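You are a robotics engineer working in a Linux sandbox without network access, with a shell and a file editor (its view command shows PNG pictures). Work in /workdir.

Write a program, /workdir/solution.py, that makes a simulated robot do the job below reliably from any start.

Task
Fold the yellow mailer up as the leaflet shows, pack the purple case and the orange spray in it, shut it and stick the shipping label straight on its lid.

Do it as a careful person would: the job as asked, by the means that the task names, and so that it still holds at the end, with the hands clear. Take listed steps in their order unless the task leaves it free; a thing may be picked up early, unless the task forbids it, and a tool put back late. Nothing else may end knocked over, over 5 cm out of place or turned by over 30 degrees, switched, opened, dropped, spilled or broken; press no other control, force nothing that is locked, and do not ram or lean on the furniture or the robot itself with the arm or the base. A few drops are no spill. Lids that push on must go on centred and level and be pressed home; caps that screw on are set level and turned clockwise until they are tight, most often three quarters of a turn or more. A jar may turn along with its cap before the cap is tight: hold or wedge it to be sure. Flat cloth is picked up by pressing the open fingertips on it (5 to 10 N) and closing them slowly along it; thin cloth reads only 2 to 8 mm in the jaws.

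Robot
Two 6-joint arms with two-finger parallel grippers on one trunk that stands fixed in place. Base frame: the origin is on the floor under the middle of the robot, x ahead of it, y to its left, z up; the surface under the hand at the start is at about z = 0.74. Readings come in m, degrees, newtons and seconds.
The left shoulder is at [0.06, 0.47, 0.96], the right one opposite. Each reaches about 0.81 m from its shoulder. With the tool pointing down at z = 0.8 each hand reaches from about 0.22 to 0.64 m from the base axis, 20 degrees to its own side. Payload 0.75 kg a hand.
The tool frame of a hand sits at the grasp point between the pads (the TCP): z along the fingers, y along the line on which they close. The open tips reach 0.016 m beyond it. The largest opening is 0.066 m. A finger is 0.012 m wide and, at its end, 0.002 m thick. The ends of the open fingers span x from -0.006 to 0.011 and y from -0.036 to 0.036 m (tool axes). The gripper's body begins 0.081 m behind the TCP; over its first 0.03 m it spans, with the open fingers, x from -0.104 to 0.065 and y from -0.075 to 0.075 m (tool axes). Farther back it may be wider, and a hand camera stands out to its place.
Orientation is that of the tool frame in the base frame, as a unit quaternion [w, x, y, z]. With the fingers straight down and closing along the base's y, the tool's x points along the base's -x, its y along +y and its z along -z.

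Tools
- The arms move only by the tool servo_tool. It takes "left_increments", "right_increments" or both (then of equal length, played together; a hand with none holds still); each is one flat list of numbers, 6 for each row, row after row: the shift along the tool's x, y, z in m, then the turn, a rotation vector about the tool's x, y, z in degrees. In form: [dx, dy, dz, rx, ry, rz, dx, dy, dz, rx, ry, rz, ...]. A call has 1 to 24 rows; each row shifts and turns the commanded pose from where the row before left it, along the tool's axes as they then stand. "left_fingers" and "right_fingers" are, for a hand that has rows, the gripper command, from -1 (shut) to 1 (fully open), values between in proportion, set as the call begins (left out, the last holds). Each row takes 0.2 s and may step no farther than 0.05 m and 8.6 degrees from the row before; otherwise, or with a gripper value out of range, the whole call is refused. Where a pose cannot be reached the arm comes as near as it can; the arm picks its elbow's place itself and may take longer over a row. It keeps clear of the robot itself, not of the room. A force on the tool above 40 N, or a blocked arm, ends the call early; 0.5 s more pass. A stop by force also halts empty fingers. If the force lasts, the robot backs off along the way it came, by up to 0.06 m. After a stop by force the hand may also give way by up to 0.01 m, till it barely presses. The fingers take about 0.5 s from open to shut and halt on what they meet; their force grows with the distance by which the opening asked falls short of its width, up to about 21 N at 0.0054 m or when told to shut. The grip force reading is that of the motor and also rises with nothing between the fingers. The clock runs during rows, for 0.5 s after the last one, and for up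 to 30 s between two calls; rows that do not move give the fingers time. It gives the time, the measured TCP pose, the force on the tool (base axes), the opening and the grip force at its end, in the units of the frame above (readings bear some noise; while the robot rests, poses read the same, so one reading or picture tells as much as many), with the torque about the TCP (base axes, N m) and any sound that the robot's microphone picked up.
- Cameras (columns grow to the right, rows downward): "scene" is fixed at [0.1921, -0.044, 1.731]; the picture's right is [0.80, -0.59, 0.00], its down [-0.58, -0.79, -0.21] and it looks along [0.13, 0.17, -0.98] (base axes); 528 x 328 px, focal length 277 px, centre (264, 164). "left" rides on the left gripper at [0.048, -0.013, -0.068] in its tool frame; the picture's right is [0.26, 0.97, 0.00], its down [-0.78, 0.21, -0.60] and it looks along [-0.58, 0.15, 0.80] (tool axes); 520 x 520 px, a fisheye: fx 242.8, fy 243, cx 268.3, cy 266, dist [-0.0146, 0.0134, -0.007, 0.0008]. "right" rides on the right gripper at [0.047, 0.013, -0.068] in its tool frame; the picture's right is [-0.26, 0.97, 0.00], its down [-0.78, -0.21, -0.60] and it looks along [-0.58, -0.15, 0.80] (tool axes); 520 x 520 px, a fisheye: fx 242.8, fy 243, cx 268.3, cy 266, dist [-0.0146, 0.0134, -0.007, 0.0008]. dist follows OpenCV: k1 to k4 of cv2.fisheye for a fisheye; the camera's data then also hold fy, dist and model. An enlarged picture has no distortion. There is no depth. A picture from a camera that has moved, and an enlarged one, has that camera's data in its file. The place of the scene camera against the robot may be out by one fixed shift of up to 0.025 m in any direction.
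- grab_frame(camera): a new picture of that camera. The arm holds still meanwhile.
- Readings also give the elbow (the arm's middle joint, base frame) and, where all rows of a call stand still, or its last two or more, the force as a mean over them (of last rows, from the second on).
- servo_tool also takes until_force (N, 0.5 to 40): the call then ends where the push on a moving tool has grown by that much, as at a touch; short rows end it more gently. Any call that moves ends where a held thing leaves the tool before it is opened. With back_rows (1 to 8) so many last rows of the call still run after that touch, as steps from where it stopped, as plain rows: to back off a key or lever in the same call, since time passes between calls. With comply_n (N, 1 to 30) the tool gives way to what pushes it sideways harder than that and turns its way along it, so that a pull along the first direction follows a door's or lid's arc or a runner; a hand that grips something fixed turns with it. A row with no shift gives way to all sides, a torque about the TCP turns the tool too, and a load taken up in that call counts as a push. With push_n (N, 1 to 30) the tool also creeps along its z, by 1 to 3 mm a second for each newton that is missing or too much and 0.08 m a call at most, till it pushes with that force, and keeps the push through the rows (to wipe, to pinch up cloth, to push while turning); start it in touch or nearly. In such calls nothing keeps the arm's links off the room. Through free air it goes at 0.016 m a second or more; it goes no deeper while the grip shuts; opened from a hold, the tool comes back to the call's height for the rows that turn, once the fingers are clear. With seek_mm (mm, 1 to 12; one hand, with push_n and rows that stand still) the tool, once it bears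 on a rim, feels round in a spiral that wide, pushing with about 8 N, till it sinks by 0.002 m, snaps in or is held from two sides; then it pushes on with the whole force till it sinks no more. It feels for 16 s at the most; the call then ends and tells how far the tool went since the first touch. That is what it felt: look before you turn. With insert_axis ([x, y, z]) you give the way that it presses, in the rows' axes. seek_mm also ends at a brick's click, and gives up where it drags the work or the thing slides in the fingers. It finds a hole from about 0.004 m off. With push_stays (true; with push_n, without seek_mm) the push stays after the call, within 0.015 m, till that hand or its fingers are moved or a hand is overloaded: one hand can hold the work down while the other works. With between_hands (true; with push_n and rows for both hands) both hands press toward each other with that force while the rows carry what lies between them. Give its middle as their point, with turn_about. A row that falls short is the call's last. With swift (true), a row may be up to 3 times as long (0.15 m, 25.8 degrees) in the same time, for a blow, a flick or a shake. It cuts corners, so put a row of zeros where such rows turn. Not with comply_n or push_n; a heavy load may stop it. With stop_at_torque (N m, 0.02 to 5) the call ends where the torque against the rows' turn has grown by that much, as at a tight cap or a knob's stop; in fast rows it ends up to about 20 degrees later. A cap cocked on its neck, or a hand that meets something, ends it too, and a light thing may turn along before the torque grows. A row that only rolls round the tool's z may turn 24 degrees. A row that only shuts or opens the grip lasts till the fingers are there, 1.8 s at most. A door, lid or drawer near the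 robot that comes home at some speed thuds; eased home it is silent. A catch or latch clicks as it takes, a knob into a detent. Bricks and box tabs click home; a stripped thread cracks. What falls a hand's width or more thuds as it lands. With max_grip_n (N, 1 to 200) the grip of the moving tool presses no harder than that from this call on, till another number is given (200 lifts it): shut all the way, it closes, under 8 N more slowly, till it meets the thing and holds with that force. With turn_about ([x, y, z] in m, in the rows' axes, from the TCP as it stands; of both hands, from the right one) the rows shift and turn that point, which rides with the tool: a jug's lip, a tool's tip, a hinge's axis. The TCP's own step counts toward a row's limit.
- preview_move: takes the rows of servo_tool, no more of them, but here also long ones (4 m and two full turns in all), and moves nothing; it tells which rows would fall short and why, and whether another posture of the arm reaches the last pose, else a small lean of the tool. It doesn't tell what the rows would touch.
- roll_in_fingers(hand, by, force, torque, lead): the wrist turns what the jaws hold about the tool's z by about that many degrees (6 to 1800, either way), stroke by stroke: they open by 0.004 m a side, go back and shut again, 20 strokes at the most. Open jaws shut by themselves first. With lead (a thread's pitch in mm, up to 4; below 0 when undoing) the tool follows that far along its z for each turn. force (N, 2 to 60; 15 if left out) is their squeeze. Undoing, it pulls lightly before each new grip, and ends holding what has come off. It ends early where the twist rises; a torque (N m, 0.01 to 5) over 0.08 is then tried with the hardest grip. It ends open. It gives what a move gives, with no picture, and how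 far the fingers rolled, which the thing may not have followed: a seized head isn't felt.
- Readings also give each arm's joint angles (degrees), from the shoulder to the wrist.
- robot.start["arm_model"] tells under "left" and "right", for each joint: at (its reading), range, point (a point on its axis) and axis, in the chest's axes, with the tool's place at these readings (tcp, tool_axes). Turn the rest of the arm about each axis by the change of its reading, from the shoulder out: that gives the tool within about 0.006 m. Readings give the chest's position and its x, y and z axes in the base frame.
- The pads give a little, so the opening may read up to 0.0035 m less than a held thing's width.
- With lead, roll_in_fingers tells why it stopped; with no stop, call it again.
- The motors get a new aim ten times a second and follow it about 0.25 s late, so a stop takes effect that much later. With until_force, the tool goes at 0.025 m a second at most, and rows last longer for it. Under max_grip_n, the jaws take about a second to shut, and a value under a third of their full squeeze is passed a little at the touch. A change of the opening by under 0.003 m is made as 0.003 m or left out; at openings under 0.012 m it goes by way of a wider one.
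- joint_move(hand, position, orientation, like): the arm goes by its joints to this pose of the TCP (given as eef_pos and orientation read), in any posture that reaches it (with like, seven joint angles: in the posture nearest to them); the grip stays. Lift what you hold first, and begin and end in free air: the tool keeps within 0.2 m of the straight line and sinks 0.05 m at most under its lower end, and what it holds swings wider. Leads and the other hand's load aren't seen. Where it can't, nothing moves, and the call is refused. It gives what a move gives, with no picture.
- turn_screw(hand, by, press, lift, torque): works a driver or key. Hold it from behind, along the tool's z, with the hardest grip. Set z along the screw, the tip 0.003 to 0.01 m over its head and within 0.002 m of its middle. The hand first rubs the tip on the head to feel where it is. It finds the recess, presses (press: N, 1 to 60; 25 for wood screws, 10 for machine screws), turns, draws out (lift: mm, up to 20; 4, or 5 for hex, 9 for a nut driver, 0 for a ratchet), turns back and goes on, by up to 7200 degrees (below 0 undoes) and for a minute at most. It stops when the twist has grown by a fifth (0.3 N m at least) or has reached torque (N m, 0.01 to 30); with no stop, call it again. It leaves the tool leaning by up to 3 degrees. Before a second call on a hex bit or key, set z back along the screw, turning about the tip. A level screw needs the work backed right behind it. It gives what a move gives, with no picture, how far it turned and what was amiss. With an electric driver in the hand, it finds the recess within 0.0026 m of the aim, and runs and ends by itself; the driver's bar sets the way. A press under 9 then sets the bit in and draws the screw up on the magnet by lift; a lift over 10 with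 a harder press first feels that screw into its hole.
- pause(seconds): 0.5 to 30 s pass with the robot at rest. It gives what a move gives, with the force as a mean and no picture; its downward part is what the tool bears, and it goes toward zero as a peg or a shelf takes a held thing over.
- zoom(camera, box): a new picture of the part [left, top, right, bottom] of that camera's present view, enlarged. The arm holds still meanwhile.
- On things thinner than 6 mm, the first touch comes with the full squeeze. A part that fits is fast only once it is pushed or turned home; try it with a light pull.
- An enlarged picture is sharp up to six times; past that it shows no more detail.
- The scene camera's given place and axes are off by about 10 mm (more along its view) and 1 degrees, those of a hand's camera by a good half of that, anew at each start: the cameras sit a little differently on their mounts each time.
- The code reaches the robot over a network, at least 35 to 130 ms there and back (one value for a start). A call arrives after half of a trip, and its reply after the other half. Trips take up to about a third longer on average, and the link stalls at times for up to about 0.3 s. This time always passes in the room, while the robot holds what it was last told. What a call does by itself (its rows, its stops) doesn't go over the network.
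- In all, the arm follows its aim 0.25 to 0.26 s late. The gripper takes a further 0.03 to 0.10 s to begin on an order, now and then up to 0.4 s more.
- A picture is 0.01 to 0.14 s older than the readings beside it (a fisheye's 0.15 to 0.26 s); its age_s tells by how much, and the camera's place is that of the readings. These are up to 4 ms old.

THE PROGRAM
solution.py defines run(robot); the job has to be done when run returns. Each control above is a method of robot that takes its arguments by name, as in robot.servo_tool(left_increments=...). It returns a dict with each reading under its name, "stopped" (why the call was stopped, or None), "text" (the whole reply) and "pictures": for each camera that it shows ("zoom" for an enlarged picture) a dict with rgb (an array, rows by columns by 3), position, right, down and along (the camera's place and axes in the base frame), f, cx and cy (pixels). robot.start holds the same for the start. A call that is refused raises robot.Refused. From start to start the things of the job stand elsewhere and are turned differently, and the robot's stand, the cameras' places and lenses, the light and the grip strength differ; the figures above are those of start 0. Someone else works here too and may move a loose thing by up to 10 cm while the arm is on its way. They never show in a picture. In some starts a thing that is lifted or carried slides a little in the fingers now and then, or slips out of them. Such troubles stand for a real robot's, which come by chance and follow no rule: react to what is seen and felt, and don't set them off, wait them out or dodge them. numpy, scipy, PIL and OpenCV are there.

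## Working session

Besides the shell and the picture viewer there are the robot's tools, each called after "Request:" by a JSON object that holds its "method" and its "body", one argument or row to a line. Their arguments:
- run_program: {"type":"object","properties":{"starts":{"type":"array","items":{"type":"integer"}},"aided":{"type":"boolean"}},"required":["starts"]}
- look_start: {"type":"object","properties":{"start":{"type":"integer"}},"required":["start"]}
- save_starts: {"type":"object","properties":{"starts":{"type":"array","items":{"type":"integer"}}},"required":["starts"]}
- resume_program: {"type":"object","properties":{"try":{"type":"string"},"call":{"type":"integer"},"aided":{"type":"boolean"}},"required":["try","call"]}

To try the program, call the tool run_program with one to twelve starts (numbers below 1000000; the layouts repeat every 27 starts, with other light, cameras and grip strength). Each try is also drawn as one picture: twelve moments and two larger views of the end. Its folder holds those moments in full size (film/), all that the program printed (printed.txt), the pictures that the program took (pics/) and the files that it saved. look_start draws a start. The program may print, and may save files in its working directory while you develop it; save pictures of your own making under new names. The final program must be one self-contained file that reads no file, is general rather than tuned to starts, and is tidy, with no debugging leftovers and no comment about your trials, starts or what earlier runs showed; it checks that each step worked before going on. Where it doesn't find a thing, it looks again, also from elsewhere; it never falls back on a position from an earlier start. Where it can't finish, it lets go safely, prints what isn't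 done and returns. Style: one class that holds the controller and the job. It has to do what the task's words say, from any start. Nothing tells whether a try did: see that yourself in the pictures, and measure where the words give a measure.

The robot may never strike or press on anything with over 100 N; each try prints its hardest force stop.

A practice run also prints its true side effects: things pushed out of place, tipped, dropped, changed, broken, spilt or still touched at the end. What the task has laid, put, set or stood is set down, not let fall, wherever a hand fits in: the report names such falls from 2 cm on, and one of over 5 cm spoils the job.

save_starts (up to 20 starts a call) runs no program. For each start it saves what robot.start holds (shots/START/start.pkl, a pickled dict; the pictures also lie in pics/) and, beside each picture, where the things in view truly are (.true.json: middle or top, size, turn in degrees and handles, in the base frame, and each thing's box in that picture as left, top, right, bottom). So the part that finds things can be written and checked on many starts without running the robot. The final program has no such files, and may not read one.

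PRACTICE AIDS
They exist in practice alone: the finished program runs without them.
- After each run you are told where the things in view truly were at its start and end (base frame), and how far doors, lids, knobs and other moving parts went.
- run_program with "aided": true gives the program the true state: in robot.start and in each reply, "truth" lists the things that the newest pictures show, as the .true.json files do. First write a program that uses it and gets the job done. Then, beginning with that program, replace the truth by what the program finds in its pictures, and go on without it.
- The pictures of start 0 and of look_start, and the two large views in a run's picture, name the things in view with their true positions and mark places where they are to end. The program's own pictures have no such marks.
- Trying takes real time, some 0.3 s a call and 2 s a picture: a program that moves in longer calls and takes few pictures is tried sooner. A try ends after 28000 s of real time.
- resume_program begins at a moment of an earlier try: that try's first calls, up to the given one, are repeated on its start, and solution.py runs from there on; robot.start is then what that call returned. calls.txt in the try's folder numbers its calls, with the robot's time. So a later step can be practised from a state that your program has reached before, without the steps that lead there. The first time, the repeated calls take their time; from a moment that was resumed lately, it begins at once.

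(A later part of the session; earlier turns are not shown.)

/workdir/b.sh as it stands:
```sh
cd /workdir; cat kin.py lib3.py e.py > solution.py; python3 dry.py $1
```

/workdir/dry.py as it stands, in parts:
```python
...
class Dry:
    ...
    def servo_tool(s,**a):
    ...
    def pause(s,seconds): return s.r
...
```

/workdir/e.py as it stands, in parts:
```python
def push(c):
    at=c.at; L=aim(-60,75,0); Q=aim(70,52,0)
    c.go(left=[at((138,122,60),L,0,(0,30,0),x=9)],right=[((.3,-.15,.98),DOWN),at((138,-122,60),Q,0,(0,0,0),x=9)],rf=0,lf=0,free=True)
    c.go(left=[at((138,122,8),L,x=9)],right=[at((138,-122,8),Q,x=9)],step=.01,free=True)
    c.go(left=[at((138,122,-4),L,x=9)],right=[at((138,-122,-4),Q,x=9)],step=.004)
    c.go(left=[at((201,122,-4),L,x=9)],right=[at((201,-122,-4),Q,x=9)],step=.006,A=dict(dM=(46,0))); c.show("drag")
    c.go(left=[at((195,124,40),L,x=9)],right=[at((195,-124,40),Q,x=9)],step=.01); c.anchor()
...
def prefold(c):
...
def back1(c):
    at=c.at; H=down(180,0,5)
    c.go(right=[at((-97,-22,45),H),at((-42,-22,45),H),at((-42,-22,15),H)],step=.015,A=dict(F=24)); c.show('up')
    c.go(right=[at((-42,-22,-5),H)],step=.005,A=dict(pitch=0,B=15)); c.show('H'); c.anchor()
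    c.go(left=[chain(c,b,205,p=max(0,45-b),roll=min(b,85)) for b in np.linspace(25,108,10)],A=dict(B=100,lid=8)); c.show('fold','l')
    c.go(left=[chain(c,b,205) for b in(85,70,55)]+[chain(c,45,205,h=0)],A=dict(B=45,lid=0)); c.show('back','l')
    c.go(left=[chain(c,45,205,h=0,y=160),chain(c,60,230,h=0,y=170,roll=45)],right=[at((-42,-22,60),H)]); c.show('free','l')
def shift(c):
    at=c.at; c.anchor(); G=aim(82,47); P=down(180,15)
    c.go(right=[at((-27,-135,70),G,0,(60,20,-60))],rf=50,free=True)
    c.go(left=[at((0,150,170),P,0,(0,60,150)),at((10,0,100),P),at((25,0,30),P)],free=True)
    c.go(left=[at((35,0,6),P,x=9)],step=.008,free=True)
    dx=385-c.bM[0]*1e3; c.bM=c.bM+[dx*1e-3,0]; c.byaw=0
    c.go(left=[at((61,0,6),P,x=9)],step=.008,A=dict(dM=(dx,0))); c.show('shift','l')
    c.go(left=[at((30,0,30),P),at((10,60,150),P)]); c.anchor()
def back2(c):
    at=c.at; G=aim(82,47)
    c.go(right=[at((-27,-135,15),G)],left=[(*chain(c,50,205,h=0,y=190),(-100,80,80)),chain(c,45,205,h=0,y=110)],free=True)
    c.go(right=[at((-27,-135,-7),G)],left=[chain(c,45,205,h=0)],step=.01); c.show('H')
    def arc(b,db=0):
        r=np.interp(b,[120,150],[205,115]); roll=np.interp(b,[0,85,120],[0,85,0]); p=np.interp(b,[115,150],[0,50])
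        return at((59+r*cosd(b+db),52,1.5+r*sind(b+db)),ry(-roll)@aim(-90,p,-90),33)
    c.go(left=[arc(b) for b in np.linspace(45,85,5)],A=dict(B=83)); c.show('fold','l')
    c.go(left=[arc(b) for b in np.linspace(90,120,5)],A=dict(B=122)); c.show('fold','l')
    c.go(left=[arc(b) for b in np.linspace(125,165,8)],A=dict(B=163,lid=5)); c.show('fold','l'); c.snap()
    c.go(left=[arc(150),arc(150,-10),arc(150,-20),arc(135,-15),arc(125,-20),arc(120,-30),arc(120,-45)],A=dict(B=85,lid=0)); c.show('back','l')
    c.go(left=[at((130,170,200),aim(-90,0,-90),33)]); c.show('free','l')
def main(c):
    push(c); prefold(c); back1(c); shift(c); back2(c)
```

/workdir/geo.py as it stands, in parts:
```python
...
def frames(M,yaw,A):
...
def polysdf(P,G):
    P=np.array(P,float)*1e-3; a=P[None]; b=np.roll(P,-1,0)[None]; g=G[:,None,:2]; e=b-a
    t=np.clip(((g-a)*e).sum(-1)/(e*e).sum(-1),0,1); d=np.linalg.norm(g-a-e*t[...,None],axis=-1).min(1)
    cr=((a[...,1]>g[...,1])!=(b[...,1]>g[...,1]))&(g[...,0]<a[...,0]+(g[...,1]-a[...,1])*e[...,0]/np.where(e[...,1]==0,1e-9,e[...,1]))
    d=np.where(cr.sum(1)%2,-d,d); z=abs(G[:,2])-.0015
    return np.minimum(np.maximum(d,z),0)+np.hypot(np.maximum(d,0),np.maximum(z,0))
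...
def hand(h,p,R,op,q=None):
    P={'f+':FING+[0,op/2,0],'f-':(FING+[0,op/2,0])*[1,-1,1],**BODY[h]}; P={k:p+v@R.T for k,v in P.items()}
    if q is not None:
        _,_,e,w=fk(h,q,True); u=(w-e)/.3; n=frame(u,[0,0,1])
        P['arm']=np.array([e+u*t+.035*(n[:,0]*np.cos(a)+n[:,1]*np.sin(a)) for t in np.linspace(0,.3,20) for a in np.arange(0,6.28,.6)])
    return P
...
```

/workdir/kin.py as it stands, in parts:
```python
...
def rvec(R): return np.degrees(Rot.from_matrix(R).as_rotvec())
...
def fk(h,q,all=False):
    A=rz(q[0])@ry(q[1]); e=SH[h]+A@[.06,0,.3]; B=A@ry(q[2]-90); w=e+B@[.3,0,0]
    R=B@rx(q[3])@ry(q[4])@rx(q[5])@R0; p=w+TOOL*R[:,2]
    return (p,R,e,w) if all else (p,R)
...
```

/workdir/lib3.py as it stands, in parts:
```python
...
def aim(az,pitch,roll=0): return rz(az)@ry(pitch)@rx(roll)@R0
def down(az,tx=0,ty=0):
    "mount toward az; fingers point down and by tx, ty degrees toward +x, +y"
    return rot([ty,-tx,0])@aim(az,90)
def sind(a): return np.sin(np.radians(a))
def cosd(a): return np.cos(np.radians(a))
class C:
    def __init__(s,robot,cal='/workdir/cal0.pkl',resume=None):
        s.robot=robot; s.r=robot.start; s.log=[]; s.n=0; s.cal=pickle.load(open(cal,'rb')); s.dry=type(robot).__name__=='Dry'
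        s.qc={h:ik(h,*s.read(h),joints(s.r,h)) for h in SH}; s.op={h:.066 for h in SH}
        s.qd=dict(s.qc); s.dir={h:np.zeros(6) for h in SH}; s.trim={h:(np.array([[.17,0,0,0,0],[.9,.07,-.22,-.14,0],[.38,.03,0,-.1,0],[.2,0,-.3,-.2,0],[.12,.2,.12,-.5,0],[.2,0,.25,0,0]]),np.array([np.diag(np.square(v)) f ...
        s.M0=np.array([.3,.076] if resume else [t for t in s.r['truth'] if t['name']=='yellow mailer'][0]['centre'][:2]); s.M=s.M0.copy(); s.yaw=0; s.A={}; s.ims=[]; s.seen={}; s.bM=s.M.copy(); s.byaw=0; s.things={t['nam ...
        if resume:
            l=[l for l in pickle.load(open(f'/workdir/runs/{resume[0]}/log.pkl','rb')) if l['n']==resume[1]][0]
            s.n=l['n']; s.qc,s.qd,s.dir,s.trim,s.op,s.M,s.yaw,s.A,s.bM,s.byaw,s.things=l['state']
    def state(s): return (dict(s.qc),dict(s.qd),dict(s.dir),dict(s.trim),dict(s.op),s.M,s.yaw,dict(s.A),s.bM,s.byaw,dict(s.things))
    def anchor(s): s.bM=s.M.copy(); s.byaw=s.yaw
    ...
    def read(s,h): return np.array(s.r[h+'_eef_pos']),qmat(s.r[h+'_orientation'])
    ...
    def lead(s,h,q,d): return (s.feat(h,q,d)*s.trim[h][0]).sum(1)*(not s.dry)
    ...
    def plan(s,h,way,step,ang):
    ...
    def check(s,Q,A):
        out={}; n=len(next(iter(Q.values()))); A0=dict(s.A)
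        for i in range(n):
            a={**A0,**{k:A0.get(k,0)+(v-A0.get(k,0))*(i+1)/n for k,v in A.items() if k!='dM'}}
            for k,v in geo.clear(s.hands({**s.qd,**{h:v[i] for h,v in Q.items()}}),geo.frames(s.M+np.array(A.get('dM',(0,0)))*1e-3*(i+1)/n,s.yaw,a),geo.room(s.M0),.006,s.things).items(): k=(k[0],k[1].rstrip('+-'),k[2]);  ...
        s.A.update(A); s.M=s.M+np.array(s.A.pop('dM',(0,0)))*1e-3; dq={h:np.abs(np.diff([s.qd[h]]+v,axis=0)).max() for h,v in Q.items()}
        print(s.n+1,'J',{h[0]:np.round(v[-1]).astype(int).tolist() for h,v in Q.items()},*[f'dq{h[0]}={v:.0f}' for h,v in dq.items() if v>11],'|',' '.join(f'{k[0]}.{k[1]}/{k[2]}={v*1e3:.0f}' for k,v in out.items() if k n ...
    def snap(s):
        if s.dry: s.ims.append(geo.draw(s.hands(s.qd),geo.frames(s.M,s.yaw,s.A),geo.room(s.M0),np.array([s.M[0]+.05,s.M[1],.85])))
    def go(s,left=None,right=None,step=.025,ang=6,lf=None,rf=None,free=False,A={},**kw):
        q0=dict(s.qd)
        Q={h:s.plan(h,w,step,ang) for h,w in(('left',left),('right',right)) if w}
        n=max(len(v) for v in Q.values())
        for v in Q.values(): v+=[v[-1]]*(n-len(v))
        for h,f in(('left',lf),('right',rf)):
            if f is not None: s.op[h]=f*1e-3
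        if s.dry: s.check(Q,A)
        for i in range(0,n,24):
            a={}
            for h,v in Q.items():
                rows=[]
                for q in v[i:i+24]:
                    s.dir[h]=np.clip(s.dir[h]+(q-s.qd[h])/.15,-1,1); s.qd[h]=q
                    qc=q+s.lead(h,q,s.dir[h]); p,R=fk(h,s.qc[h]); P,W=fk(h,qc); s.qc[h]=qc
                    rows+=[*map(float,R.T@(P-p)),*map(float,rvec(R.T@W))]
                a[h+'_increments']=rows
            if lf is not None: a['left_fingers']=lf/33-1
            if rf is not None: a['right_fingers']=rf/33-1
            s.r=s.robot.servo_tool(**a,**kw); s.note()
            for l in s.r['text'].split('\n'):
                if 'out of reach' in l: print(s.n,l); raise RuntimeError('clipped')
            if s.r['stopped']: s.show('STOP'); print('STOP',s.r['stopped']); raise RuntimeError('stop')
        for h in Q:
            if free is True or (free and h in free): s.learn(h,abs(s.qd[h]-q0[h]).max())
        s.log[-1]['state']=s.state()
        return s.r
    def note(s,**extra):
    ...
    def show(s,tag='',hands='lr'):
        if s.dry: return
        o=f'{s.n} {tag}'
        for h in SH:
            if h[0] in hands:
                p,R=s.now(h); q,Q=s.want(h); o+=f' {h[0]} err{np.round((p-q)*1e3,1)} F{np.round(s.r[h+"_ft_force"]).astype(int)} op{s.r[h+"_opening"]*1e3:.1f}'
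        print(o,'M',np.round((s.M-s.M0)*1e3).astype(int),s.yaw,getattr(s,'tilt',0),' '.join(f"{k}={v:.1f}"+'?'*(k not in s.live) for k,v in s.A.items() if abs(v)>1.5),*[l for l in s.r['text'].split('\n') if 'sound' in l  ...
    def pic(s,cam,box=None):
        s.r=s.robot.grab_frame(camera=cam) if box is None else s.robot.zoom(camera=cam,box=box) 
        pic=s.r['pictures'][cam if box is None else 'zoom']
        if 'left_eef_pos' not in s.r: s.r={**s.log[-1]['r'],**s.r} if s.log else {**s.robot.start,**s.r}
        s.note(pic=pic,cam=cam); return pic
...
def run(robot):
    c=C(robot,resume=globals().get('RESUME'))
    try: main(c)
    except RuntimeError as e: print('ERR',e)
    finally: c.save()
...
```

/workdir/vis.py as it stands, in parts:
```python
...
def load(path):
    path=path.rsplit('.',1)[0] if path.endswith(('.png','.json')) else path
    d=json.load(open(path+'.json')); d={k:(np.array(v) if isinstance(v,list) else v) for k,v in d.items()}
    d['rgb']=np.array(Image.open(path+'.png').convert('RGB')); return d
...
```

```bash
cd /workdir && tail -4 runs/031_start0/calls.txt; head -2 runs/031_start0/calls.txt; python3 - <<'E'
s=open('lib3.py').read()
a=s.index("        if resume:\n"); b=s.index("    def state(s)")
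s=s[:a]+"""        s.old={l['n']:l for l in pickle.load(open(f'/workdir/runs/{resume[0]}/log.pkl','rb')) if l['n']<=resume[1]} if resume else {}
    def replay(s):
        "calls that were made in the earlier try are not made again"
        if s.n+1 not in s.old: return False
        l=s.old[s.n+1]; s.n+=1; s.r=l['r']; s.log.append(l); s.live=[]
        s.qc,s.qd,s.dir,s.trim,s.op,s.M,s.yaw,s.A,s.bM,s.byaw,s.things=[dict(v) if isinstance(v,dict) else v for v in l['state']]
        return True
"""+s[b:]
a=s.index("        q0=dict(s.qd)\n"); b=s.index("            if lf is not None: a['left_fingers']")
s=s[:a]+"""        q0=dict(s.qd)
        if s.replay():
            while not s.log[-1].get('end',True): s.replay()
            return s.r
        Q={h:s.plan(h,w,step,ang) for h,w in(('left',left),('right',right)) if w}
        n=max(len(v) for v in Q.values())
        for v in Q.values(): v+=[v[-1]]*(n-len(v))
        for h,f in(('left',lf),('right',rf)):
            if f is not None: s.op[h]=f*1e-3
        if s.dry: s.check(Q,A)
        rows={h:[] for h in Q}
        for i in range(n):
            qc={}
            for h,v in Q.items():
                s.dir[h]=np.clip(s.dir[h]+(v[i]-s.qd[h])/.15,-1,1); s.qd[h]=v[i]; qc[h]=v[i]+s.lead(h,v[i],s.dir[h])
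            def row(h,a,b): p,R=fk(h,a); P,W=fk(h,b); return np.r_[R.T@(P-p),rvec(R.T@W)]
            k=max(int(max(np.linalg.norm(r[:3])/.048,np.linalg.norm(r[3:])/8.4))+1 for r in[row(h,s.qc[h],qc[h]) for h in Q])
            for h in Q:
                v=np.linspace(s.qc[h],qc[h],k+1); rows[h]+=[row(h,a,b) for a,b in zip(v,v[1:])]; s.qc[h]=qc[h]
        n=len(rows[h])
        for i in range(0,n,24):
            a={h+'_increments':np.ravel(v[i:i+24]).tolist() for h,v in rows.items()}
"""+s[b:]
s=s.replace("s.r=s.robot.servo_tool(**a,**kw); s.note()","s.r=s.robot.servo_tool(**a,**kw); s.note(end=i+24>=n)")
s=s.replace("        if s.dry: return\n        o=","        if s.dry or s.n in s.old: return\n        o=")
s=s.replace("    def pic(s,cam,box=None):\n","    def pic(s,cam,box=None):\n        if s.replay(): return s.log[-1].get('pic')\n")
s=s.replace("        if s.dry: s.ims.append(","        if s.dry and s.n not in s.old: s.ims.append(")
open('lib3.py','w').write(s)
import pickle
L=pickle.load(open('runs/032_start0/log.pkl','rb')); print([l['n'] for l in L])
for l in L: l['end']=l['n']!=1 if False else True
E
cat runs/032_start0/calls.txt | head -20
```

```text
22 51.1 s servo_tool
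23 53.3 s servo_tool
24 56.0 s servo_tool
25 59.4 s servo_tool
1 5.5 s servo_tool
2 6.3 s servo_tool
[1, 2, 3, 4, 5, 6, 7, 8, 9, 10, 11, 12, 13, 14, 15, 16, 17]
1 5.4 s servo_tool
2 6.3 s servo_tool
3 8.1 s servo_tool
4 9.3 s servo_tool
5 12.2 s servo_tool
6 13.8 s servo_tool
7 18.6 s servo_tool
8 20.0 s servo_tool
9 21.6 s servo_tool
10 23.4 s servo_tool
11 27.7 s servo_tool
12 31.9 s servo_tool
13 37.4 s servo_tool
14 40.0 s servo_tool
15 41.4 s servo_tool
16 46.9 s servo_tool
17 50.1 s servo_tool
```

```bash
cd /workdir && python3 - <<'E'
import pickle
L=pickle.load(open('runs/032_start0/log.pkl','rb')); L[0]['end']=False; pickle.dump(L,open('runs/032_start0/log.pkl','wb'))
s=open('lib3.py').read()
s=s.replace("    def replay(s):","        if resume: s.M0=s.old[1]['state'][5].copy()\n    def replay(s):")
s=s.replace("    except RuntimeError as e: print('ERR',e)","    except (RuntimeError,robot.Refused) as e: print('ERR',e)")
open('lib3.py','w').write(s)
E
cat > r.sh <<'E'
# r.sh RUN N : set the resume point (no args: none), build and dry-run
cd /workdir; sed -i '/^RESUME=/d' e.py; [ -n "$1" ] && sed -i "1i RESUME=('$(basename runs/$1_*)',$2)" e.py; sh b.sh
E
sh r.sh 032 17
```

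```text
18 J {'l': [0, 42, 88, -93, 91, 85], 'r': [64, 53, 50, 3, 74, -113]} | 
19 J {'r': [49, 23, 117, 88, 23, -110]} | 
20 J {'l': [-56, 35, 93, 16, 44, 112]} | 
22 J {'l': [-55, 39, 93, 16, 41, 111]} | l.f/board=3 l.f/floor=0
23 J {'l': [-49, 45, 81, 14, 46, 119]} | l.f/B=0
24 J {'l': [-49, 18, 96, 11, 56, 123]} | 
25 J {'l': [-5, 59, 65, -96, 85, 79], 'r': [44, 35, 111, 96, 26, -122]} | 
27 J {'l': [-11, 61, 61, -99, 80, 77], 'r': [45, 38, 110, 102, 26, -129]} | r.f/board=-11 r.f/Ro=-1 r.f/Rt=-1 r.f/table=-3 r.f/Rfe=3 r.f/Ri=-1 l.cam/Lw=5
28 J {'l': [-16, 29, 112, -106, 79, 137]} | l.f/tuck=-1
29 J {'l': [-22, 16, 129, -107, 71, 56]} | r.mount/Rw=5
30 J {'l': [-37, 24, 120, -78, 31, 29]} | l.f/lid=-1
31 J {'l': [-14, 33, 92, -96, 73, 35]} | r.mount/Rw=5
32 J {'l': [1, 37, 92, -93, 90, 38]} | 
```

Request:
{"method": "resume_program", "body": {
  "try": "032_start0",
  "call": 17,
  "aided": true
}}

```text
start 0: the program ran to its end; ended at 99 s after 15 calls; force stops 0; side effects: order box right side is still touched; picture: runs/033_start0/film.png
truly, at the start (base frame, m): yellow mailer middle [0.3, 0.076, 0.749], turned -90.0 degrees; purple case middle [0.306, 0.376, 0.759], turned -174.0 degrees; yellow mailer inside top [0.304, 0.076, 0.751], turned -90.0 degrees; orange spray middle [0.539, 0.348, 0.765], turned -96.0 degrees; shipping label middle [0.41, -0.236, 0.823], turned -90.0 degrees; yellow mailer right back ear middle [0.389, -0.035, 0.749], turned to 0.0 degrees (shut 90.0, open 0.0); yellow mailer right outer wall middle [0.3, -0.044, 0.749], turned to 0.0 degrees (shut 90.0, open 0.0); yellow mailer right wall top middle [0.3, -0.079, 0.749], turned to -0.0 degrees (shut 90.0, open 0.0); yellow mailer right inner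 wall middle [0.3, -0.113, 0.749], turned to -0.0 degrees (shut 90.0, open 0.0); yellow mailer back wall middle [0.391, 0.076, 0.749], turned to -0.0 degrees (shut 90.0, open 0.0); packing board middle [0.392, 0.076, 0.744], turned -90.0 degrees; yellow mailer right lid wing middle [0.48, -0.024, 0.749], turned to 0.0 degrees (shut 90.0, open 0.0); yellow mailer right front ear middle [0.211, -0.035, 0.749], turned to -0.0 degrees (shut 90.0, open 0.0); yellow mailer lid middle [0.479, 0.076, 0.749], turned to 0.0 degrees (shut 90.0, open 0.0); yellow mailer front wall middle [0.21, 0.076, 0.749], turned to 0.0 degrees (shut 90.0, open 0.0); label feeder middle [0.453, -0.236, 0.785], turned -90.0 degrees
truly, at the end (base frame, m): yellow mailer middle [0.384, 0.087, 0.75], turned -89.0 degrees; purple case middle [0.306, 0.376, 0.759], turned -174.0 degrees; yellow mailer inside top [0.388, 0.087, 0.751], turned -89.0 degrees; orange spray middle [0.539, 0.349, 0.765], turned -96.0 degrees; shipping label middle [0.41, -0.236, 0.823], turned -90.0 degrees; yellow mailer right wall top middle [0.387, -0.068, 0.749], turned to 0.6 degrees (shut 90.0, open 0.0); yellow mailer right outer wall middle [0.387, -0.033, 0.749], turned to -0.1 degrees (shut 90.0, open 0.0); yellow mailer right inner wall middle [0.388, -0.102, 0.75], turned to -0.0 degrees (shut 90.0, open 0.0); yellow mailer right front ear middle [0.3, -0.026, 0.762], turned to 0.1 degrees (shut 90.0, open 0.0); yellow mailer right back ear middle [0.454, -0.023, 0.779], turned to -1.1 degrees (shut 90.0, open 0.0); packing board middle [0.392, 0.076, 0.744], turned -90.0 degrees; yellow mailer right lid wing middle [0.454, -0.012, 0.868], turned to -0.1 degrees (shut 90.0, open 0.0); yellow mailer front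 wall middle [0.297, 0.085, 0.762], turned to 24.5 degrees (shut 90.0, open 0.0); yellow mailer left lid wing middle [0.451, 0.188, 0.868], turned to -0.1 degrees (shut 90.0, open 0.0); yellow mailer back wall middle [0.452, 0.088, 0.78], turned to 75.0 degrees (shut 90.0, open 0.0); yellow mailer tuck flap middle [0.442, 0.088, 0.952], turned to -0.8 degrees (shut 90.0, open 0.0)
truly, parts that move: yellow mailer right back ear turns from 90 (shut) to 0 (open) degrees: 0 at the start, -6.8 to 0 on the way, -1.1 at the end; yellow mailer right outer wall turns from 90 (shut) to 0 (open) degrees: 0 at the start, -0.1 to 1.1 on the way, -0.1 at the end; yellow mailer right wall top turns from 90 (shut) to 0 (open) degrees: -0 at the start, -0 to 0.6 on the way, 0.6 at the end; yellow mailer right inner wall turns from 90 (shut) to 0 (open) degrees: -0 at the start, -0 to -0 on the way, -0 at the end; yellow mailer back wall turns from 90 (shut) to 0 (open) degrees: -0 at the start, -0 to 140.3 on the way, 75 at the end; yellow mailer right lid wing turns from 90 (shut) to 0 (open) degrees: 0 at the start, -0.1 to 0 on the way, -0.1 at the end; yellow mailer right front ear turns from 90 (shut) to 0 (open) degrees: -0 at the start, -0 to 0.1 on the way, 0.1 at the end; yellow mailer lid turns from 90 (shut) to 0 (open) degrees: 0 at the start, 0 to 48.5 on the way, 22.2 at the end
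18 free l err[ 0.5 -0.1 -3.3] F[14 -1 -6] op65.3 M [48  8] -1.0 0 B=42.9 F=24.4
23 shift l err[ 0.6 -1.3  1.1] F[-11  11   4] op65.3 M [83  5] 0.0 2 B=37.1 F=24.8
27 H l err[ 1.2 -0.5  0.8] F[-17   4   5] op65.3 r err[ 2.3  4.4 12. ] F[ -9 -11  17] op50.2 M [85  9] 0.0 0 B=36.9 F=24.8
28 fold l err[ 2.9  0.5 -1.6] F[12 -3 -6] op65.7 M [85  9] 0.0 0 lid=4.2 B=82.5 F=24.8
29 fold l err[2.2 1.2 1.2] F[ 9 -2 -8] op65.3 M [84 10] 1.0 0 lid=6.5 B=119.4 F=24.8
30 fold l err[5.7 0.9 5.2] F[1 1 9] op64.4 M [84 10] 1.0 0 Rbe=-6.8 lid=48.5 B=140.3 F=16.0
31 back l err[0.6 1.7 1. ] F[-12   2   2] op65.3 M [84 11] 1.0 0 lid=22.2 B=75.0 F=24.5
32 free l err[1.5 1.  3.3] F[-11  -2   3] op65.3 M [84 11] 1.0 0 lid=22.2? B=75.0 F=24.5
```

```bash
cd /workdir
python3 - <<'E'
s=open('lib3.py').read()
s=s.replace("    def snap(s):","""    def touch(s,h,way,k,lo=0,hi=180,op=None):
        "dev: angle to which each waypoint pushes panel k, and where it touches"
        if not s.dry: return
        o=[]
        for w in way:
            P=geo.hand(h,w[0],w[1],s.op[h] if op is None else op*1e-3); G=np.vstack(list(P.values())); tag='-'
            for a in np.arange(hi,lo-1,-2):
                R,t=geo.frames(s.M,s.yaw,{**s.A,k:a})[k]; L=(G-t)@R; m=(abs(L[:,2])<.004)
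                if m.any():
                    d=geo.polysdf(geo.PAN[k][3],L[m]); i=d.argmin()
                    if d[i]<.0005: tag=f"{a:.0f}({abs(L[m][i,0])*1e3:.0f},{abs(L[m][i,1])*1e3:.0f})"; break
            o.append(tag)
        print('   touch',k,*o)
    def snap(s):""")
open('lib3.py','w').write(s)
s=open('e.py').read()
s=s.replace("""np.linspace(125,165,8)],A=dict(B=163,lid=5)); c.show('fold','l'); c.snap()
    c.go(left=[arc(150),arc(150,-10),arc(150,-20),arc(135,-15),arc(125,-20),arc(120,-30),arc(120,-45)],A=dict(B=85,lid=0)); c.show('back','l')""","""np.linspace(125,148,6)],A=dict(B=140,lid=15)); c.show('fold','l')
    c.go(left=[arc(148,-10),arc(148,-20),arc(135,-15),arc(125,-20),arc(120,-30),arc(120,-45),arc(120,-55)],A=dict(B=72,lid=3)); c.show('back','l')""")
s=s.replace("at((130,170,200),aim(-90,0,-90),33)","at((150,170,190),aim(-90,0,-90),33)")
s=s[:s.index('def main')]+'''def front(c):
    at=c.at; c.anchor(); G=aim(82,47); op=40
    def pad(f,gap=0):
        lam=np.interp(f,[24,100],[10,20]); R=down(90,lam)
        if f<90+lam: x,z=-59-63.2*cosd(f)-2.5-gap+18*sind(lam),1.5+63.2*sind(f)-18*cosd(lam)
        else: x,z=-59-45*cosd(f)-2.5*sind(f),1.5+45*sind(f)-2.5*cosd(f)
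        return at((x,-30,z),R,-op/2)
    c.go(right=[at((-27,-135,25),G),at((22,-122,25),G)],left=[(*at((-130,60,130),down(90,10),-op/2),(0,50,40))],rf=36,lf=op,free=True)
    c.go(right=[at((22,-122,-7),G)],left=[at((-125,-30,60),down(90,10),-op/2),pad(24,8)],step=.01,free='left'); c.show('H'); c.anchor()
    c.go(left=[pad(24)],step=.004); c.show('touch','l')
    c.go(left=[pad(f) for f in np.linspace(30,66,7)],A=dict(F=66)); c.show('fold','l')
    c.go(left=[pad(f) for f in np.linspace(72,108,6)],A=dict(F=108)); c.show('fold','l')
    c.touch('left',[pad(f) for f in(30,60,90,110,130,143)],'F')
    for k in range(3):
        c.go(left=[pad(f) for f in np.linspace(111,143,5)],A=dict(F=140)); c.show('fold','l')
        if not k: c.snap()
        c.go(left=[pad(f) for f in(130,115,100,85,70,60)],A=dict(F=75)); c.show('back','l')
        if k<2: c.go(left=[pad(f) for f in(70,80,90,100)],A=dict(F=100))
    c.go(left=[at((-105,-30,110),down(90,15),-op/2)]); c.show('free','l')
def main(c):
    push(c); prefold(c); back1(c); shift(c); back2(c); front(c)
'''
open('e.py','w').write(s)
E
sh r.sh 033 29
```

```text
30 J {'l': [-36, 20, 120, -76, 34, 24]} | l.f/tuck=-1 r.f/board=-11 r.f/table=-3 r.f/Rfe=1 r.f/Ro=-1 r.f/Rt=-1 r.f/Ri=-1 l.f/lid=-1 l.f/Lw=-0
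31 J {'l': [-14, 39, 84, -95, 73, 33]} | 
32 J {'l': [1, 39, 88, -93, 90, 38]} | 
33 J {'l': [-67, 7, 116, 9, 53, -166], 'r': [41, 39, 97, 75, 30, -104]} | 
35 J {'l': [-70, 35, 100, 12, 43, -172], 'r': [41, 44, 96, 81, 30, -111]} | r.f/board=-11 r.f/Ro=-1 r.f/table=-3 r.f/Rt=2 r.f/Ri=6 l.f/platform=3 l.rail/platform=-21 l.f/F=2 l.f/board=2
36 J {'l': [-69, 35, 99, 12, 43, -171]} | l.f/F=-1
ERR unreachable left [0.2766 0.0576 0.7817] [ -68.7865   31.2267   97.7833   20.2672   46.8602 -173.362 ]
```

```bash
cd /workdir && sed -i 's/down(90,/down(-90,/g; s/(0,50,40))\],rf=36/(0,50,0))],rf=36/' e.py && sh b.sh | tail -16
```

```text
32 J {'l': [1, 39, 88, -93, 90, 38]} | 
33 J {'l': [-61, 10, 110, 9, 55, 21], 'r': [41, 39, 97, 75, 30, -104]} | l.mount/tuck=-1
35 J {'l': [-66, 36, 94, 11, 46, 13], 'r': [41, 44, 96, 81, 30, -111]} | r.f/board=-11 r.f/Ro=-1 r.f/table=-3 r.f/Rt=2 r.f/Ri=6 l.f/F=1
36 J {'l': [-65, 37, 93, 11, 46, 14]} | 
37 J {'l': [-63, 34, 91, 16, 49, 13]} | 
38 J {'l': [-60, 36, 87, 21, 49, 14]} | l.f/F=-1
   touch F 86(121,50) 104(108,24) 96(105,24) 108(104,24) 128(104,24) 142(104,24)
39 J {'l': [-59, 39, 86, 21, 48, 14]} | r.f/Rfe=3 l.mount/r mount=5
40 J {'l': [-64, 34, 92, 16, 49, 13]} | 
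41 J {'l': [-61, 36, 88, 21, 49, 12]} | 
42 J {'l': [-59, 39, 86, 21, 48, 14]} | r.f/Rfe=3 l.mount/r mount=5
43 J {'l': [-64, 34, 92, 16, 49, 13]} | 
44 J {'l': [-61, 36, 88, 21, 49, 12]} | 
45 J {'l': [-59, 39, 86, 21, 48, 14]} | r.f/Rfe=3 l.mount/r mount=5
46 J {'l': [-64, 34, 92, 16, 49, 13]} | 
47 J {'l': [-66, 26, 90, 14, 59, 14]} | 
```

```bash
cd /workdir && sed -i 's/left=\[(\*at((-130,60,130),down(-90,10),-op\/2),(0,50,0))\]/left=[at((-80,230,170),aim(-90,50),0,(-40,40,30)),(*at((-130,60,130),down(-90,10),-op\/2),(0,50,0))]/' e.py && sh b.sh | sed -n '4,6p'
```

```text
33 J {'l': [-61, 10, 110, 9, 55, 21], 'r': [41, 39, 97, 75, 30, -104]} | 
35 J {'l': [-66, 36, 94, 11, 46, 13], 'r': [41, 44, 96, 81, 30, -111]} | r.f/board=-11 r.f/Ro=-1 r.f/table=-3 r.f/Rt=2 r.f/Ri=6 l.f/F=1
36 J {'l': [-65, 37, 93, 11, 46, 14]} | 
```

Request:
{"method": "resume_program", "body": {
  "try": "033_start0",
  "call": 29,
  "aided": true
}}

```text
start 0: the program ran to its end; ended at 130 s after 18 calls; force stops 0; side effects: order box right side is still touched; picture: runs/034_start0/film.png
truly, at the start (base frame, m): yellow mailer middle [0.3, 0.076, 0.749], turned -90.0 degrees; purple case middle [0.306, 0.376, 0.759], turned -174.0 degrees; yellow mailer inside top [0.304, 0.076, 0.751], turned -90.0 degrees; orange spray middle [0.539, 0.348, 0.765], turned -96.0 degrees; shipping label middle [0.41, -0.236, 0.823], turned -90.0 degrees; yellow mailer right back ear middle [0.389, -0.035, 0.749], turned to 0.0 degrees (shut 90.0, open 0.0); yellow mailer right outer wall middle [0.3, -0.044, 0.749], turned to 0.0 degrees (shut 90.0, open 0.0); yellow mailer right wall top middle [0.3, -0.079, 0.749], turned to -0.0 degrees (shut 90.0, open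 0.0); yellow mailer right inner wall middle [0.3, -0.113, 0.749], turned to -0.0 degrees (shut 90.0, open 0.0); yellow mailer back wall middle [0.391, 0.076, 0.749], turned to -0.0 degrees (shut 90.0, open 0.0); packing board middle [0.392, 0.076, 0.744], turned -90.0 degrees; yellow mailer right lid wing middle [0.48, -0.024, 0.749], turned to 0.0 degrees (shut 90.0, open 0.0); yellow mailer right front ear middle [0.211, -0.035, 0.749], turned to -0.0 degrees (shut 90.0, open 0.0); yellow mailer lid middle [0.479, 0.076, 0.749], turned to 0.0 degrees (shut 90.0, open 0.0); yellow mailer front wall middle [0.21, 0.076, 0.749], turned to 0.0 degrees (shut 90.0, open 0.0); label feeder middle [0.453, -0.236, 0.785], turned -90.0 degrees
truly, at the end (base frame, m): yellow mailer middle [0.392, 0.091, 0.749], turned -90.0 degrees; purple case middle [0.306, 0.376, 0.759], turned -174.0 degrees; yellow mailer inside top [0.396, 0.091, 0.751], turned -90.0 degrees; orange spray middle [0.539, 0.349, 0.765], turned -96.0 degrees; shipping label middle [0.41, -0.236, 0.823], turned -90.0 degrees; yellow mailer right outer wall middle [0.392, -0.029, 0.749], turned to -0.0 degrees (shut 90.0, open 0.0); yellow mailer right wall top middle [0.392, -0.064, 0.749], turned to 0.7 degrees (shut 90.0, open 0.0); yellow mailer right back ear middle [0.462, -0.02, 0.777], turned to -0.9 degrees (shut 90.0, open 0.0); yellow mailer right inner wall middle [0.391, -0.098, 0.75], turned to -0.0 degrees (shut 90.0, open 0.0); yellow mailer right front ear middle [0.323, -0.02, 0.778], turned to -1.4 degrees (shut 90.0, open 0.0); yellow mailer front wall middle [0.324, 0.092, 0.779], turned to 73.1 degrees (shut 90.0, open 0.0); packing board middle [0.392, 0.076, 0.744], turned -90.0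 degrees; yellow mailer right lid wing middle [0.489, -0.01, 0.864], turned to -0.1 degrees (shut 90.0, open 0.0); yellow mailer back wall middle [0.463, 0.091, 0.779], turned to 68.3 degrees (shut 90.0, open 0.0); yellow mailer left front ear middle [0.325, 0.203, 0.778], turned to -1.3 degrees (shut 90.0, open 0.0); yellow mailer lid middle [0.49, 0.091, 0.864], turned to 6.7 degrees (shut 90.0, open 0.0)
truly, parts that move: yellow mailer right back ear turns from 90 (shut) to 0 (open) degrees: 0 at the start, -4.5 to 0 on the way, -0.9 at the end; yellow mailer right outer wall turns from 90 (shut) to 0 (open) degrees: 0 at the start, -0.1 to 0.8 on the way, -0 at the end; yellow mailer right wall top turns from 90 (shut) to 0 (open) degrees: -0 at the start, -0 to 0.7 on the way, 0.7 at the end; yellow mailer right inner wall turns from 90 (shut) to 0 (open) degrees: -0 at the start, -0 to -0 on the way, -0 at the end; yellow mailer back wall turns from 90 (shut) to 0 (open) degrees: -0 at the start, -0 to 138.5 on the way, 68.3 at the end; yellow mailer right lid wing turns from 90 (shut) to 0 (open) degrees: 0 at the start, -0.1 to 0 on the way, -0.1 at the end; yellow mailer right front ear turns from 90 (shut) to 0 (open) degrees: -0 at the start, -1.4 to 0.1 on the way, -1.4 at the end; yellow mailer lid turns from 90 (shut) to 0 (open) degrees: 0 at the start, 0 to 21.7 on the way, 6.7 at the end
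30 fold l err[1.2 0.3 3.1] F[-6  6  6] op65.0 M [84 10] 1.0 0 Rbe=-4.5 lid=21.7 B=138.5 F=24.9
31 back l err[0.4 1.3 0.8] F[-12   2   2] op65.3 M [84 11] 1.0 0 lid=7.0 B=70.1 F=24.9
32 free l err[2.  0.4 4. ] F[2 0 3] op65.3 M [84 11] 1.0 0 lid=7.0? B=70.1 F=24.9
35 H l err[2.2 1.1 0.1] F[ 0 -2  4] op39.6 r err[ 2.8  4.6 12.2] F[-6 -6 14] op36.0 M [87 14] 1.0 0 lid=6.7 B=68.3 F=24.9
36 touch l err[ 3.2  1.1 -1. ] F[-5 10  4] op39.6 M [87 14] 1.0 0 lid=6.7 B=68.3 F=24.5
37 fold l err[-1.9  0.3 -2.8] F[-4  4 -6] op40.3 M [88 15] 1.0 1 lid=6.7? B=68.3 F=59.7
38 fold l err[-4.   0.2 -2.3] F[-11  11   4] op40.3 M [91 15] 0.0 0 lid=6.7 B=68.3 F=111.9
39 fold l err[-3.  -1.6 -0.1] F[-12  11   6] op40.3 M [92 15] 0.0 0 lid=6.7 B=68.3 F=134.7
40 back l err[ 1.4  0.7 -3.2] F[  7 -11  -4] op39.6 M [92 15] 0.0 0 lid=6.7 B=68.3 F=67.5
42 fold l err[-0.8 -1.6  2.4] F[-9 11  6] op39.6 M [92 15] 0.0 0 lid=6.7 B=68.3 F=134.8
43 back l err[ 2.4  1.2 -4.1] F[  6 -11  -4] op39.6 M [92 15] 0.0 0 lid=6.7 B=68.3 F=70.9
45 fold l err[-1.  -1.8  2.1] F[-9 10  6] op39.9 M [92 15] 0.0 0 lid=6.7 B=68.3 F=134.6
46 back l err[ 2.8  2.5 -2.5] F[  7 -11  -4] op39.6 M [92 15] 0.0 0 lid=6.7 B=68.3 F=73.1
47 free l err[ 0.6  1.5 -2.1] F[ 0  2 -7] op39.6 M [92 15] 0.0 0 lid=6.7 B=68.3 F=73.1
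```

```bash
cd /workdir && python3 - <<'E'
s=open('e.py').read()
s=s[:s.index('def main')]+'''    c.go(left=[pad(60,8),pad(60)]+[pad(f) for f in np.linspace(70,143,9)],A=dict(F=135)); c.show('fold','l')
    c.wait(20); c.show('held','l')
    c.go(left=[pad(f) for f in(130,115,100,85,70,60)],A=dict(F=75)); c.show('back','l')
    c.go(left=[at((-105,-30,110),down(-90,15),-op/2)]); c.show('free','l')
def earway(c,s,f,u,v,d,p=52,w=13):
    th=c.A['F' if f<0 else 'B']
    return c.at((f*(59+w*cosd(th)-u*sind(th)),s*(85+v),1.5+w*sind(th)+u*cosd(th)),aim(s*(-90+f*d),p))
EAR=[(-14,44,-15),(12,44,-15),(28,33,-5),(34,8,10),(33,-14,20),(29,-32,28)]
def ears(c,s=1):
    at=c.at; c.anchor(); h='left' if s>0 else 'right'; n='L' if s>0 else 'R'
    for f in(1,-1):
        k=n+('fe' if f<0 else 'be'); W=[earway(c,s,f,*e) for e in EAR]; W0=earway(c,s,f,-14,75,-15,w=35)
        if f>0: c.go(left=[at((-60,200,130),aim(-90,55),0,(-20,40,40)),at((70,190,60),aim(-105,52))],lf=0,free=True)
        else: c.go(left=[at((-85,170,70),aim(-75,52))],free=True)
        c.go(**{h:[W0,W[0]]},step=.01,free=True); c.touch(h,W,k)
        c.go(**{h:W[1:4]},step=.008,A={k:80}); c.show(k,h[0])
        c.go(**{h:W[4:]},step=.008,A={k:135}); c.show(k,h[0]); c.snap()
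        c.go(**{h:[earway(c,s,f,34,10,15),earway(c,s,f,34,30,5),earway(c,s,f,40,70,0,w=45)]},step=.012,A={k:70}); c.show(k,h[0])
def main(c):
    push(c); prefold(c); back1(c); shift(c); back2(c); front(c); ears(c)
'''
open('e.py','w').write(s)
s=open('lib3.py').read()
s=s.replace("    def pic(s,cam,box=None):\n","    def wait(s,t):\n        if not s.replay(): s.r=s.robot.pause(seconds=t); s.note()\n    def pic(s,cam,box=None):\n")
open('lib3.py','w').write(s)
E
sh r.sh 034 47
```

```text
   touch F 84(121,52) 100(108,37) 92(105,37) 104(103,37) 124(102,37) 138(102,37)
48 J {'l': [-58, 38, 86, 21, 47, 15]} | r.f/board=-11 r.f/table=-3 r.f/Ro=-1 r.f/Rt=0 r.f/Ri=4 l.f/F=-1 r.f/Rfe=3 l.mount/r mount=2
50 J {'l': [-63, 34, 92, 16, 49, 13]} | 
51 J {'l': [-65, 26, 91, 14, 58, 15]} | 
52 J {'l': [-7, 33, 99, -47, 62, 123]} | 
53 J {'l': [-14, 42, 93, -51, 55, 122]} | l.f/Lbe=-1 l.mount/Lw=-0 l.f/board=5
   touch Lbe 14(101,140) 32(89,140) 52(86,138) 86(75,122) 122(76,121) 144(77,129)
54 J {'l': [-23, 30, 115, -75, 32, 118]} | 
55 J {'l': [-33, 29, 116, -94, 16, 114]} | l.rail/Lw=2
56 J {'l': [-13, 25, 114, -59, 46, 119]} | 
57 J {'l': [-20, 5, 147, -87, 29, 130]} | 
58 J {'l': [-28, 21, 142, -115, 28, 155]} | l.f/Lfe=-1
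   touch Lfe 10(103,139) 30(91,139) 52(91,140) 86(75,121) 122(76,120) 144(76,129)
59 J {'l': [-25, 28, 119, -67, 40, 128]} | 
60 J {'l': [-29, 35, 105, -55, 51, 125]} | 
61 J {'l': [-16, 18, 130, -68, 40, 127]} | 
```

```bash
cd /workdir && python3 - <<'E'
s=open('e.py').read()
s=s.replace("EAR=[(-14,44,-15),(12,44,-15),(28,33,-5),(34,8,10),(33,-14,20),(29,-32,28)]","EAR=[(-22,43,-10,44),(12,43,-10,44),(28,31,-3,46),(34,8,10,50),(33,-14,20,52),(29,-30,26,52)]")
s=s.replace("W0=earway(c,s,f,-14,75,-15,w=35)","W0=earway(c,s,f,-22,70,-10,44,w=30)").replace("at((70,190,60),aim(-105,52))","at((90,190,55),aim(-100,44))").replace("at((-85,170,70),aim(-75,52))","at((-30,185,60),aim(-90,48)),at((-90,180,50),aim(-80,44))")
open('e.py','w').write(s)
E
sh b.sh
```

```text
   touch F 84(121,52) 100(108,37) 92(105,37) 104(103,37) 124(102,37) 138(102,37)
48 J {'l': [-58, 38, 86, 21, 47, 15]} | r.f/board=-11 r.f/table=-3 r.f/Ro=-1 r.f/Rt=0 r.f/Ri=4 l.f/F=-1 r.f/Rfe=3 l.mount/r mount=2
50 J {'l': [-63, 34, 92, 16, 49, 13]} | 
51 J {'l': [-65, 26, 91, 14, 58, 15]} | 
52 J {'l': [-3, 37, 96, -56, 64, 127]} | 
53 J {'l': [-11, 45, 94, -62, 56, 129]} | l.cam/spray=-5 l.f/board=1 l.f/Lbe=-1 l.mount/Lw=5
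   touch Lbe 2(96,139) 30(87,139) 52(86,138) 86(75,122) 122(76,121) 142(77,128)
54 J {'l': [-23, 30, 116, -79, 33, 123]} | 
55 J {'l': [-32, 30, 116, -91, 17, 113]} | l.rail/Lw=2
56 J {'l': [-13, 25, 114, -59, 46, 119]} | 
57 J {'l': [-11, 14, 149, -98, 41, 156]} | 
58 J {'l': [-23, 26, 144, -117, 40, 167]} | l.f/Lfe=0 l.cam/case=0 l.f/board=4
   touch Lfe 0(101,140) 28(89,139) 52(90,140) 86(75,121) 122(76,120) 144(76,127)
59 J {'l': [-24, 29, 119, -70, 42, 131]} | 
60 J {'l': [-29, 34, 107, -56, 49, 125]} | 
61 J {'l': [-16, 18, 130, -68, 40, 127]} | 
```

```bash
cd /workdir && python3 - <<'E'
s=open('e.py').read()
s=s.replace("EAR=[(-22,43,-10,44),(12,43,-10,44),(28,31,-3,46),(34,8,10,50),(33,-14,20,52),(29,-30,26,52)]","EAR=[(-24,43,-10,52,19),(12,43,-10,52,15),(28,31,-3,52),(34,8,10,52),(33,-14,20,52),(29,-30,26,52)]")
s=s.replace("W0=earway(c,s,f,-22,70,-10,44,w=30)","W0=earway(c,s,f,-24,70,-10,w=40)").replace("at((90,190,55),aim(-100,44))","at((90,190,60),aim(-100,52,30))").replace("at((-30,185,60),aim(-90,48)),at((-90,180,50),aim(-80,44))","at((-30,185,60),aim(-90,52)),at((-90,180,50),aim(-80,52))")
s=s.replace("aim(s*(-90+f*d),p))","aim(s*(-90+f*d),p,s*(f>0)*np.interp(d,[-10,20],[30,0])))")
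open('e.py','w').write(s)
E
sh b.sh | tail -12
```

```text
52 J {'l': [-6, 34, 97, -48, 60, 150]} | 
53 J {'l': [-14, 42, 94, -53, 52, 149]} | l.f/Lbe=0
   touch Lbe 0(99,140) 30(96,139) 52(81,139) 86(74,122) 122(76,121) 142(77,128)
54 J {'l': [-24, 29, 116, -75, 31, 128]} | l.rail/Lw=-1
55 J {'l': [-32, 30, 116, -91, 17, 113]} | 
56 J {'l': [-13, 25, 114, -59, 45, 139]} | 
57 J {'l': [-16, 10, 147, -88, 33, 141]} | 
58 J {'l': [-28, 20, 142, -108, 29, 152]} | l.f/Lfe=1
   touch Lfe - 32(95,139) 54(92,140) 86(75,121) 122(76,120) 144(76,127)
59 J {'l': [-25, 28, 119, -67, 40, 128]} | l.f/Lfe=-1
60 J {'l': [-29, 34, 107, -56, 49, 125]} | 
61 J {'l': [-16, 18, 130, -68, 40, 127]} | 
```

```bash
cd /workdir && sed -i 's/np.interp(d,\[-10,20\],\[30,0\])/np.interp(u,[-24,12],[30,0])/' e.py && sh b.sh | sed -n '6,10p'
```

```text
53 J {'l': [-14, 42, 94, -53, 52, 149]} | l.f/Lbe=0
   touch Lbe 0(99,140) 34(93,140) 54(87,138) 86(75,122) 122(76,121) 142(77,128)
54 J {'l': [-23, 30, 115, -75, 32, 118]} | 
55 J {'l': [-32, 30, 116, -91, 17, 113]} | l.rail/Lw=2
56 J {'l': [-13, 25, 114, -59, 46, 119]} | 
```

Request:
{"method": "resume_program", "body": {
  "try": "034_start0",
  "call": 47,
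  "aided": true
}}

```text
start 0: the program ran to its end; ended at 183 s after 14 calls; force stops 0; side effects: order box right side is still touched; picture: runs/035_start0/film.png
truly, at the start (base frame, m): yellow mailer middle [0.3, 0.076, 0.749], turned -90.0 degrees; purple case middle [0.306, 0.376, 0.759], turned -174.0 degrees; yellow mailer inside top [0.304, 0.076, 0.751], turned -90.0 degrees; orange spray middle [0.539, 0.348, 0.765], turned -96.0 degrees; shipping label middle [0.41, -0.236, 0.823], turned -90.0 degrees; yellow mailer right back ear middle [0.389, -0.035, 0.749], turned to 0.0 degrees (shut 90.0, open 0.0); yellow mailer right outer wall middle [0.3, -0.044, 0.749], turned to 0.0 degrees (shut 90.0, open 0.0); yellow mailer right wall top middle [0.3, -0.079, 0.749], turned to -0.0 degrees (shut 90.0, open 0.0); yellow mailer right inner wall middle [0.3, -0.113, 0.749], turned to -0.0 degrees (shut 90.0, open 0.0); yellow mailer back wall middle [0.391, 0.076, 0.749], turned to -0.0 degrees (shut 90.0, open 0.0); packing board middle [0.392, 0.076, 0.744], turned -90.0 degrees; yellow mailer right lid wing middle [0.48, -0.024, 0.749], turned to 0.0 degrees (shut 90.0, open 0.0); yellow mailer right front ear middle [0.211, -0.035, 0.749], turned to -0.0 degrees (shut 90.0, open 0.0); yellow mailer lid middle [0.479, 0.076, 0.749], turned to 0.0 degrees (shut 90.0, open 0.0); yellow mailer front wall middle [0.21, 0.076, 0.749], turned to 0.0 degrees (shut 90.0, open 0.0); label feeder middle [0.453, -0.236, 0.785], turned -90.0 degrees
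truly, at the end (base frame, m): yellow mailer middle [0.394, 0.091, 0.75], turned -90.0 degrees; purple case middle [0.306, 0.376, 0.759], turned -174.0 degrees; yellow mailer inside top [0.398, 0.091, 0.751], turned -90.0 degrees; orange spray middle [0.54, 0.349, 0.765], turned -96.0 degrees; shipping label middle [0.41, -0.236, 0.823], turned -90.0 degrees; yellow mailer right outer wall middle [0.393, -0.029, 0.749], turned to -0.0 degrees (shut 90.0, open 0.0); yellow mailer right wall top middle [0.393, -0.064, 0.749], turned to 0.7 degrees (shut 90.0, open 0.0); yellow mailer right back ear middle [0.466, -0.02, 0.776], turned to -0.8 degrees (shut 90.0, open 0.0); yellow mailer right inner wall middle [0.392, -0.098, 0.75], turned to -0.0 degrees (shut 90.0, open 0.0); yellow mailer left front ear middle [0.352, 0.185, 0.785], turned to 71.9 degrees (shut 90.0, open 0.0); yellow mailer left wall top middle [0.394, 0.246, 0.75], turned to 0.0 degrees (shut 90.0, open 0.0); yellow mailer left inner wall middle [0.395, 0.28, 0.75], turned to 0.0 degrees (shut 90.0, open 0.0); yellow mailer left outer wall middle [0.394, 0.211, 0.75], turned to -0.1 degrees (shut 90.0, open 0.0); yellow mailer right front ear middle [0.326, -0.019, 0.779], turned to -1.0 degrees (shut 90.0, open 0.0); yellow mailer left back ear middle [0.445, 0.185, 0.788], turned to 70.7 degrees (shut 90.0, open 0.0); packing board middle [0.392, 0.076, 0.744], turned -90.0 degrees
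truly, parts that move: yellow mailer right back ear turns from 90 (shut) to 0 (open) degrees: 0 at the start, -4.5 to 0 on the way, -0.8 at the end; yellow mailer right outer wall turns from 90 (shut) to 0 (open) degrees: 0 at the start, -0.1 to 0.8 on the way, -0 at the end; yellow mailer right wall top turns from 90 (shut) to 0 (open) degrees: -0 at the start, -0 to 0.7 on the way, 0.7 at the end; yellow mailer right inner wall turns from 90 (shut) to 0 (open) degrees: -0 at the start, -0 to -0 on the way, -0 at the end; yellow mailer back wall turns from 90 (shut) to 0 (open) degrees: -0 at the start, -0 to 138.5 on the way, 63.3 at the end; yellow mailer right lid wing turns from 90 (shut) to 0 (open) degrees: 0 at the start, -0.1 to 0 on the way, -0.1 at the end; yellow mailer right front ear turns from 90 (shut) to 0 (open) degrees: -0 at the start, -4.2 to 0.1 on the way, -1 at the end; yellow mailer lid turns from 90 (shut) to 0 (open) degrees: 0 at the start, 0 to 21.7 on the way, 6.6 at the end
48 fold l err[-0.2 -1.5  1.8] F[-9 11  7] op39.9 M [93 15] 0.0 0 lid=6.7 B=68.3 F=135.5
49 held l err[ 1.8 -1.9  0.7] F[-4  4  6] op39.9 M [93 15] 0.0 0 lid=6.6 B=68.3 F=137.7 Rfe=-4.2 Lfe=-4.2
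50 back l err[ 1.3  1.6 -2.2] F[  6 -11  -3] op39.6 M [93 15] 0.0 0 lid=6.6 B=68.3 F=81.9
51 free l err[ 0.6  2.5 -3.5] F[-1  2 -7] op39.6 M [93 15] 0.0 0 lid=6.6 B=68.3 F=81.9
54 Lbe l err[ 2.1  1.4 -1.6] F[10 -1 -7] op0.0 M [93 15] 0.0 0 Lbe=84.2 lid=6.6? B=67.0 F=82.0
55 Lbe l err[ 0.1  0.6 -0.2] F[-6  6  6] op0.0 M [93 15] 0.0 0 Lbe=140.2 lid=6.6? B=63.3 F=82.0
56 Lbe l err[-0.3 -0.7 -2. ] F[-3  0 -7] op0.0 M [93 15] 0.0 0 Lbe=70.8 lid=6.6? B=63.2 F=82.0
59 Lfe l err[ 0.9  1.  -0.7] F[-8  6  4] op0.0 M [94 15] 0.0 0 Lbe=70.7 lid=6.6? B=63.2 F=83.6 Lfe=85.9
60 Lfe l err[ 1.7  0.5 -0.1] F[-9  6  4] op0.0 M [94 15] 0.0 0 Lbe=70.7 lid=6.6? B=63.2 F=76.5 Lfe=141.4
61 Lfe l err[-0.1 -2.2  1.9] F[ 9 -3 -7] op0.0 M [94 15] 0.0 0 Lbe=70.7 lid=6.6? B=63.2 F=76.7 Lfe=71.9
```

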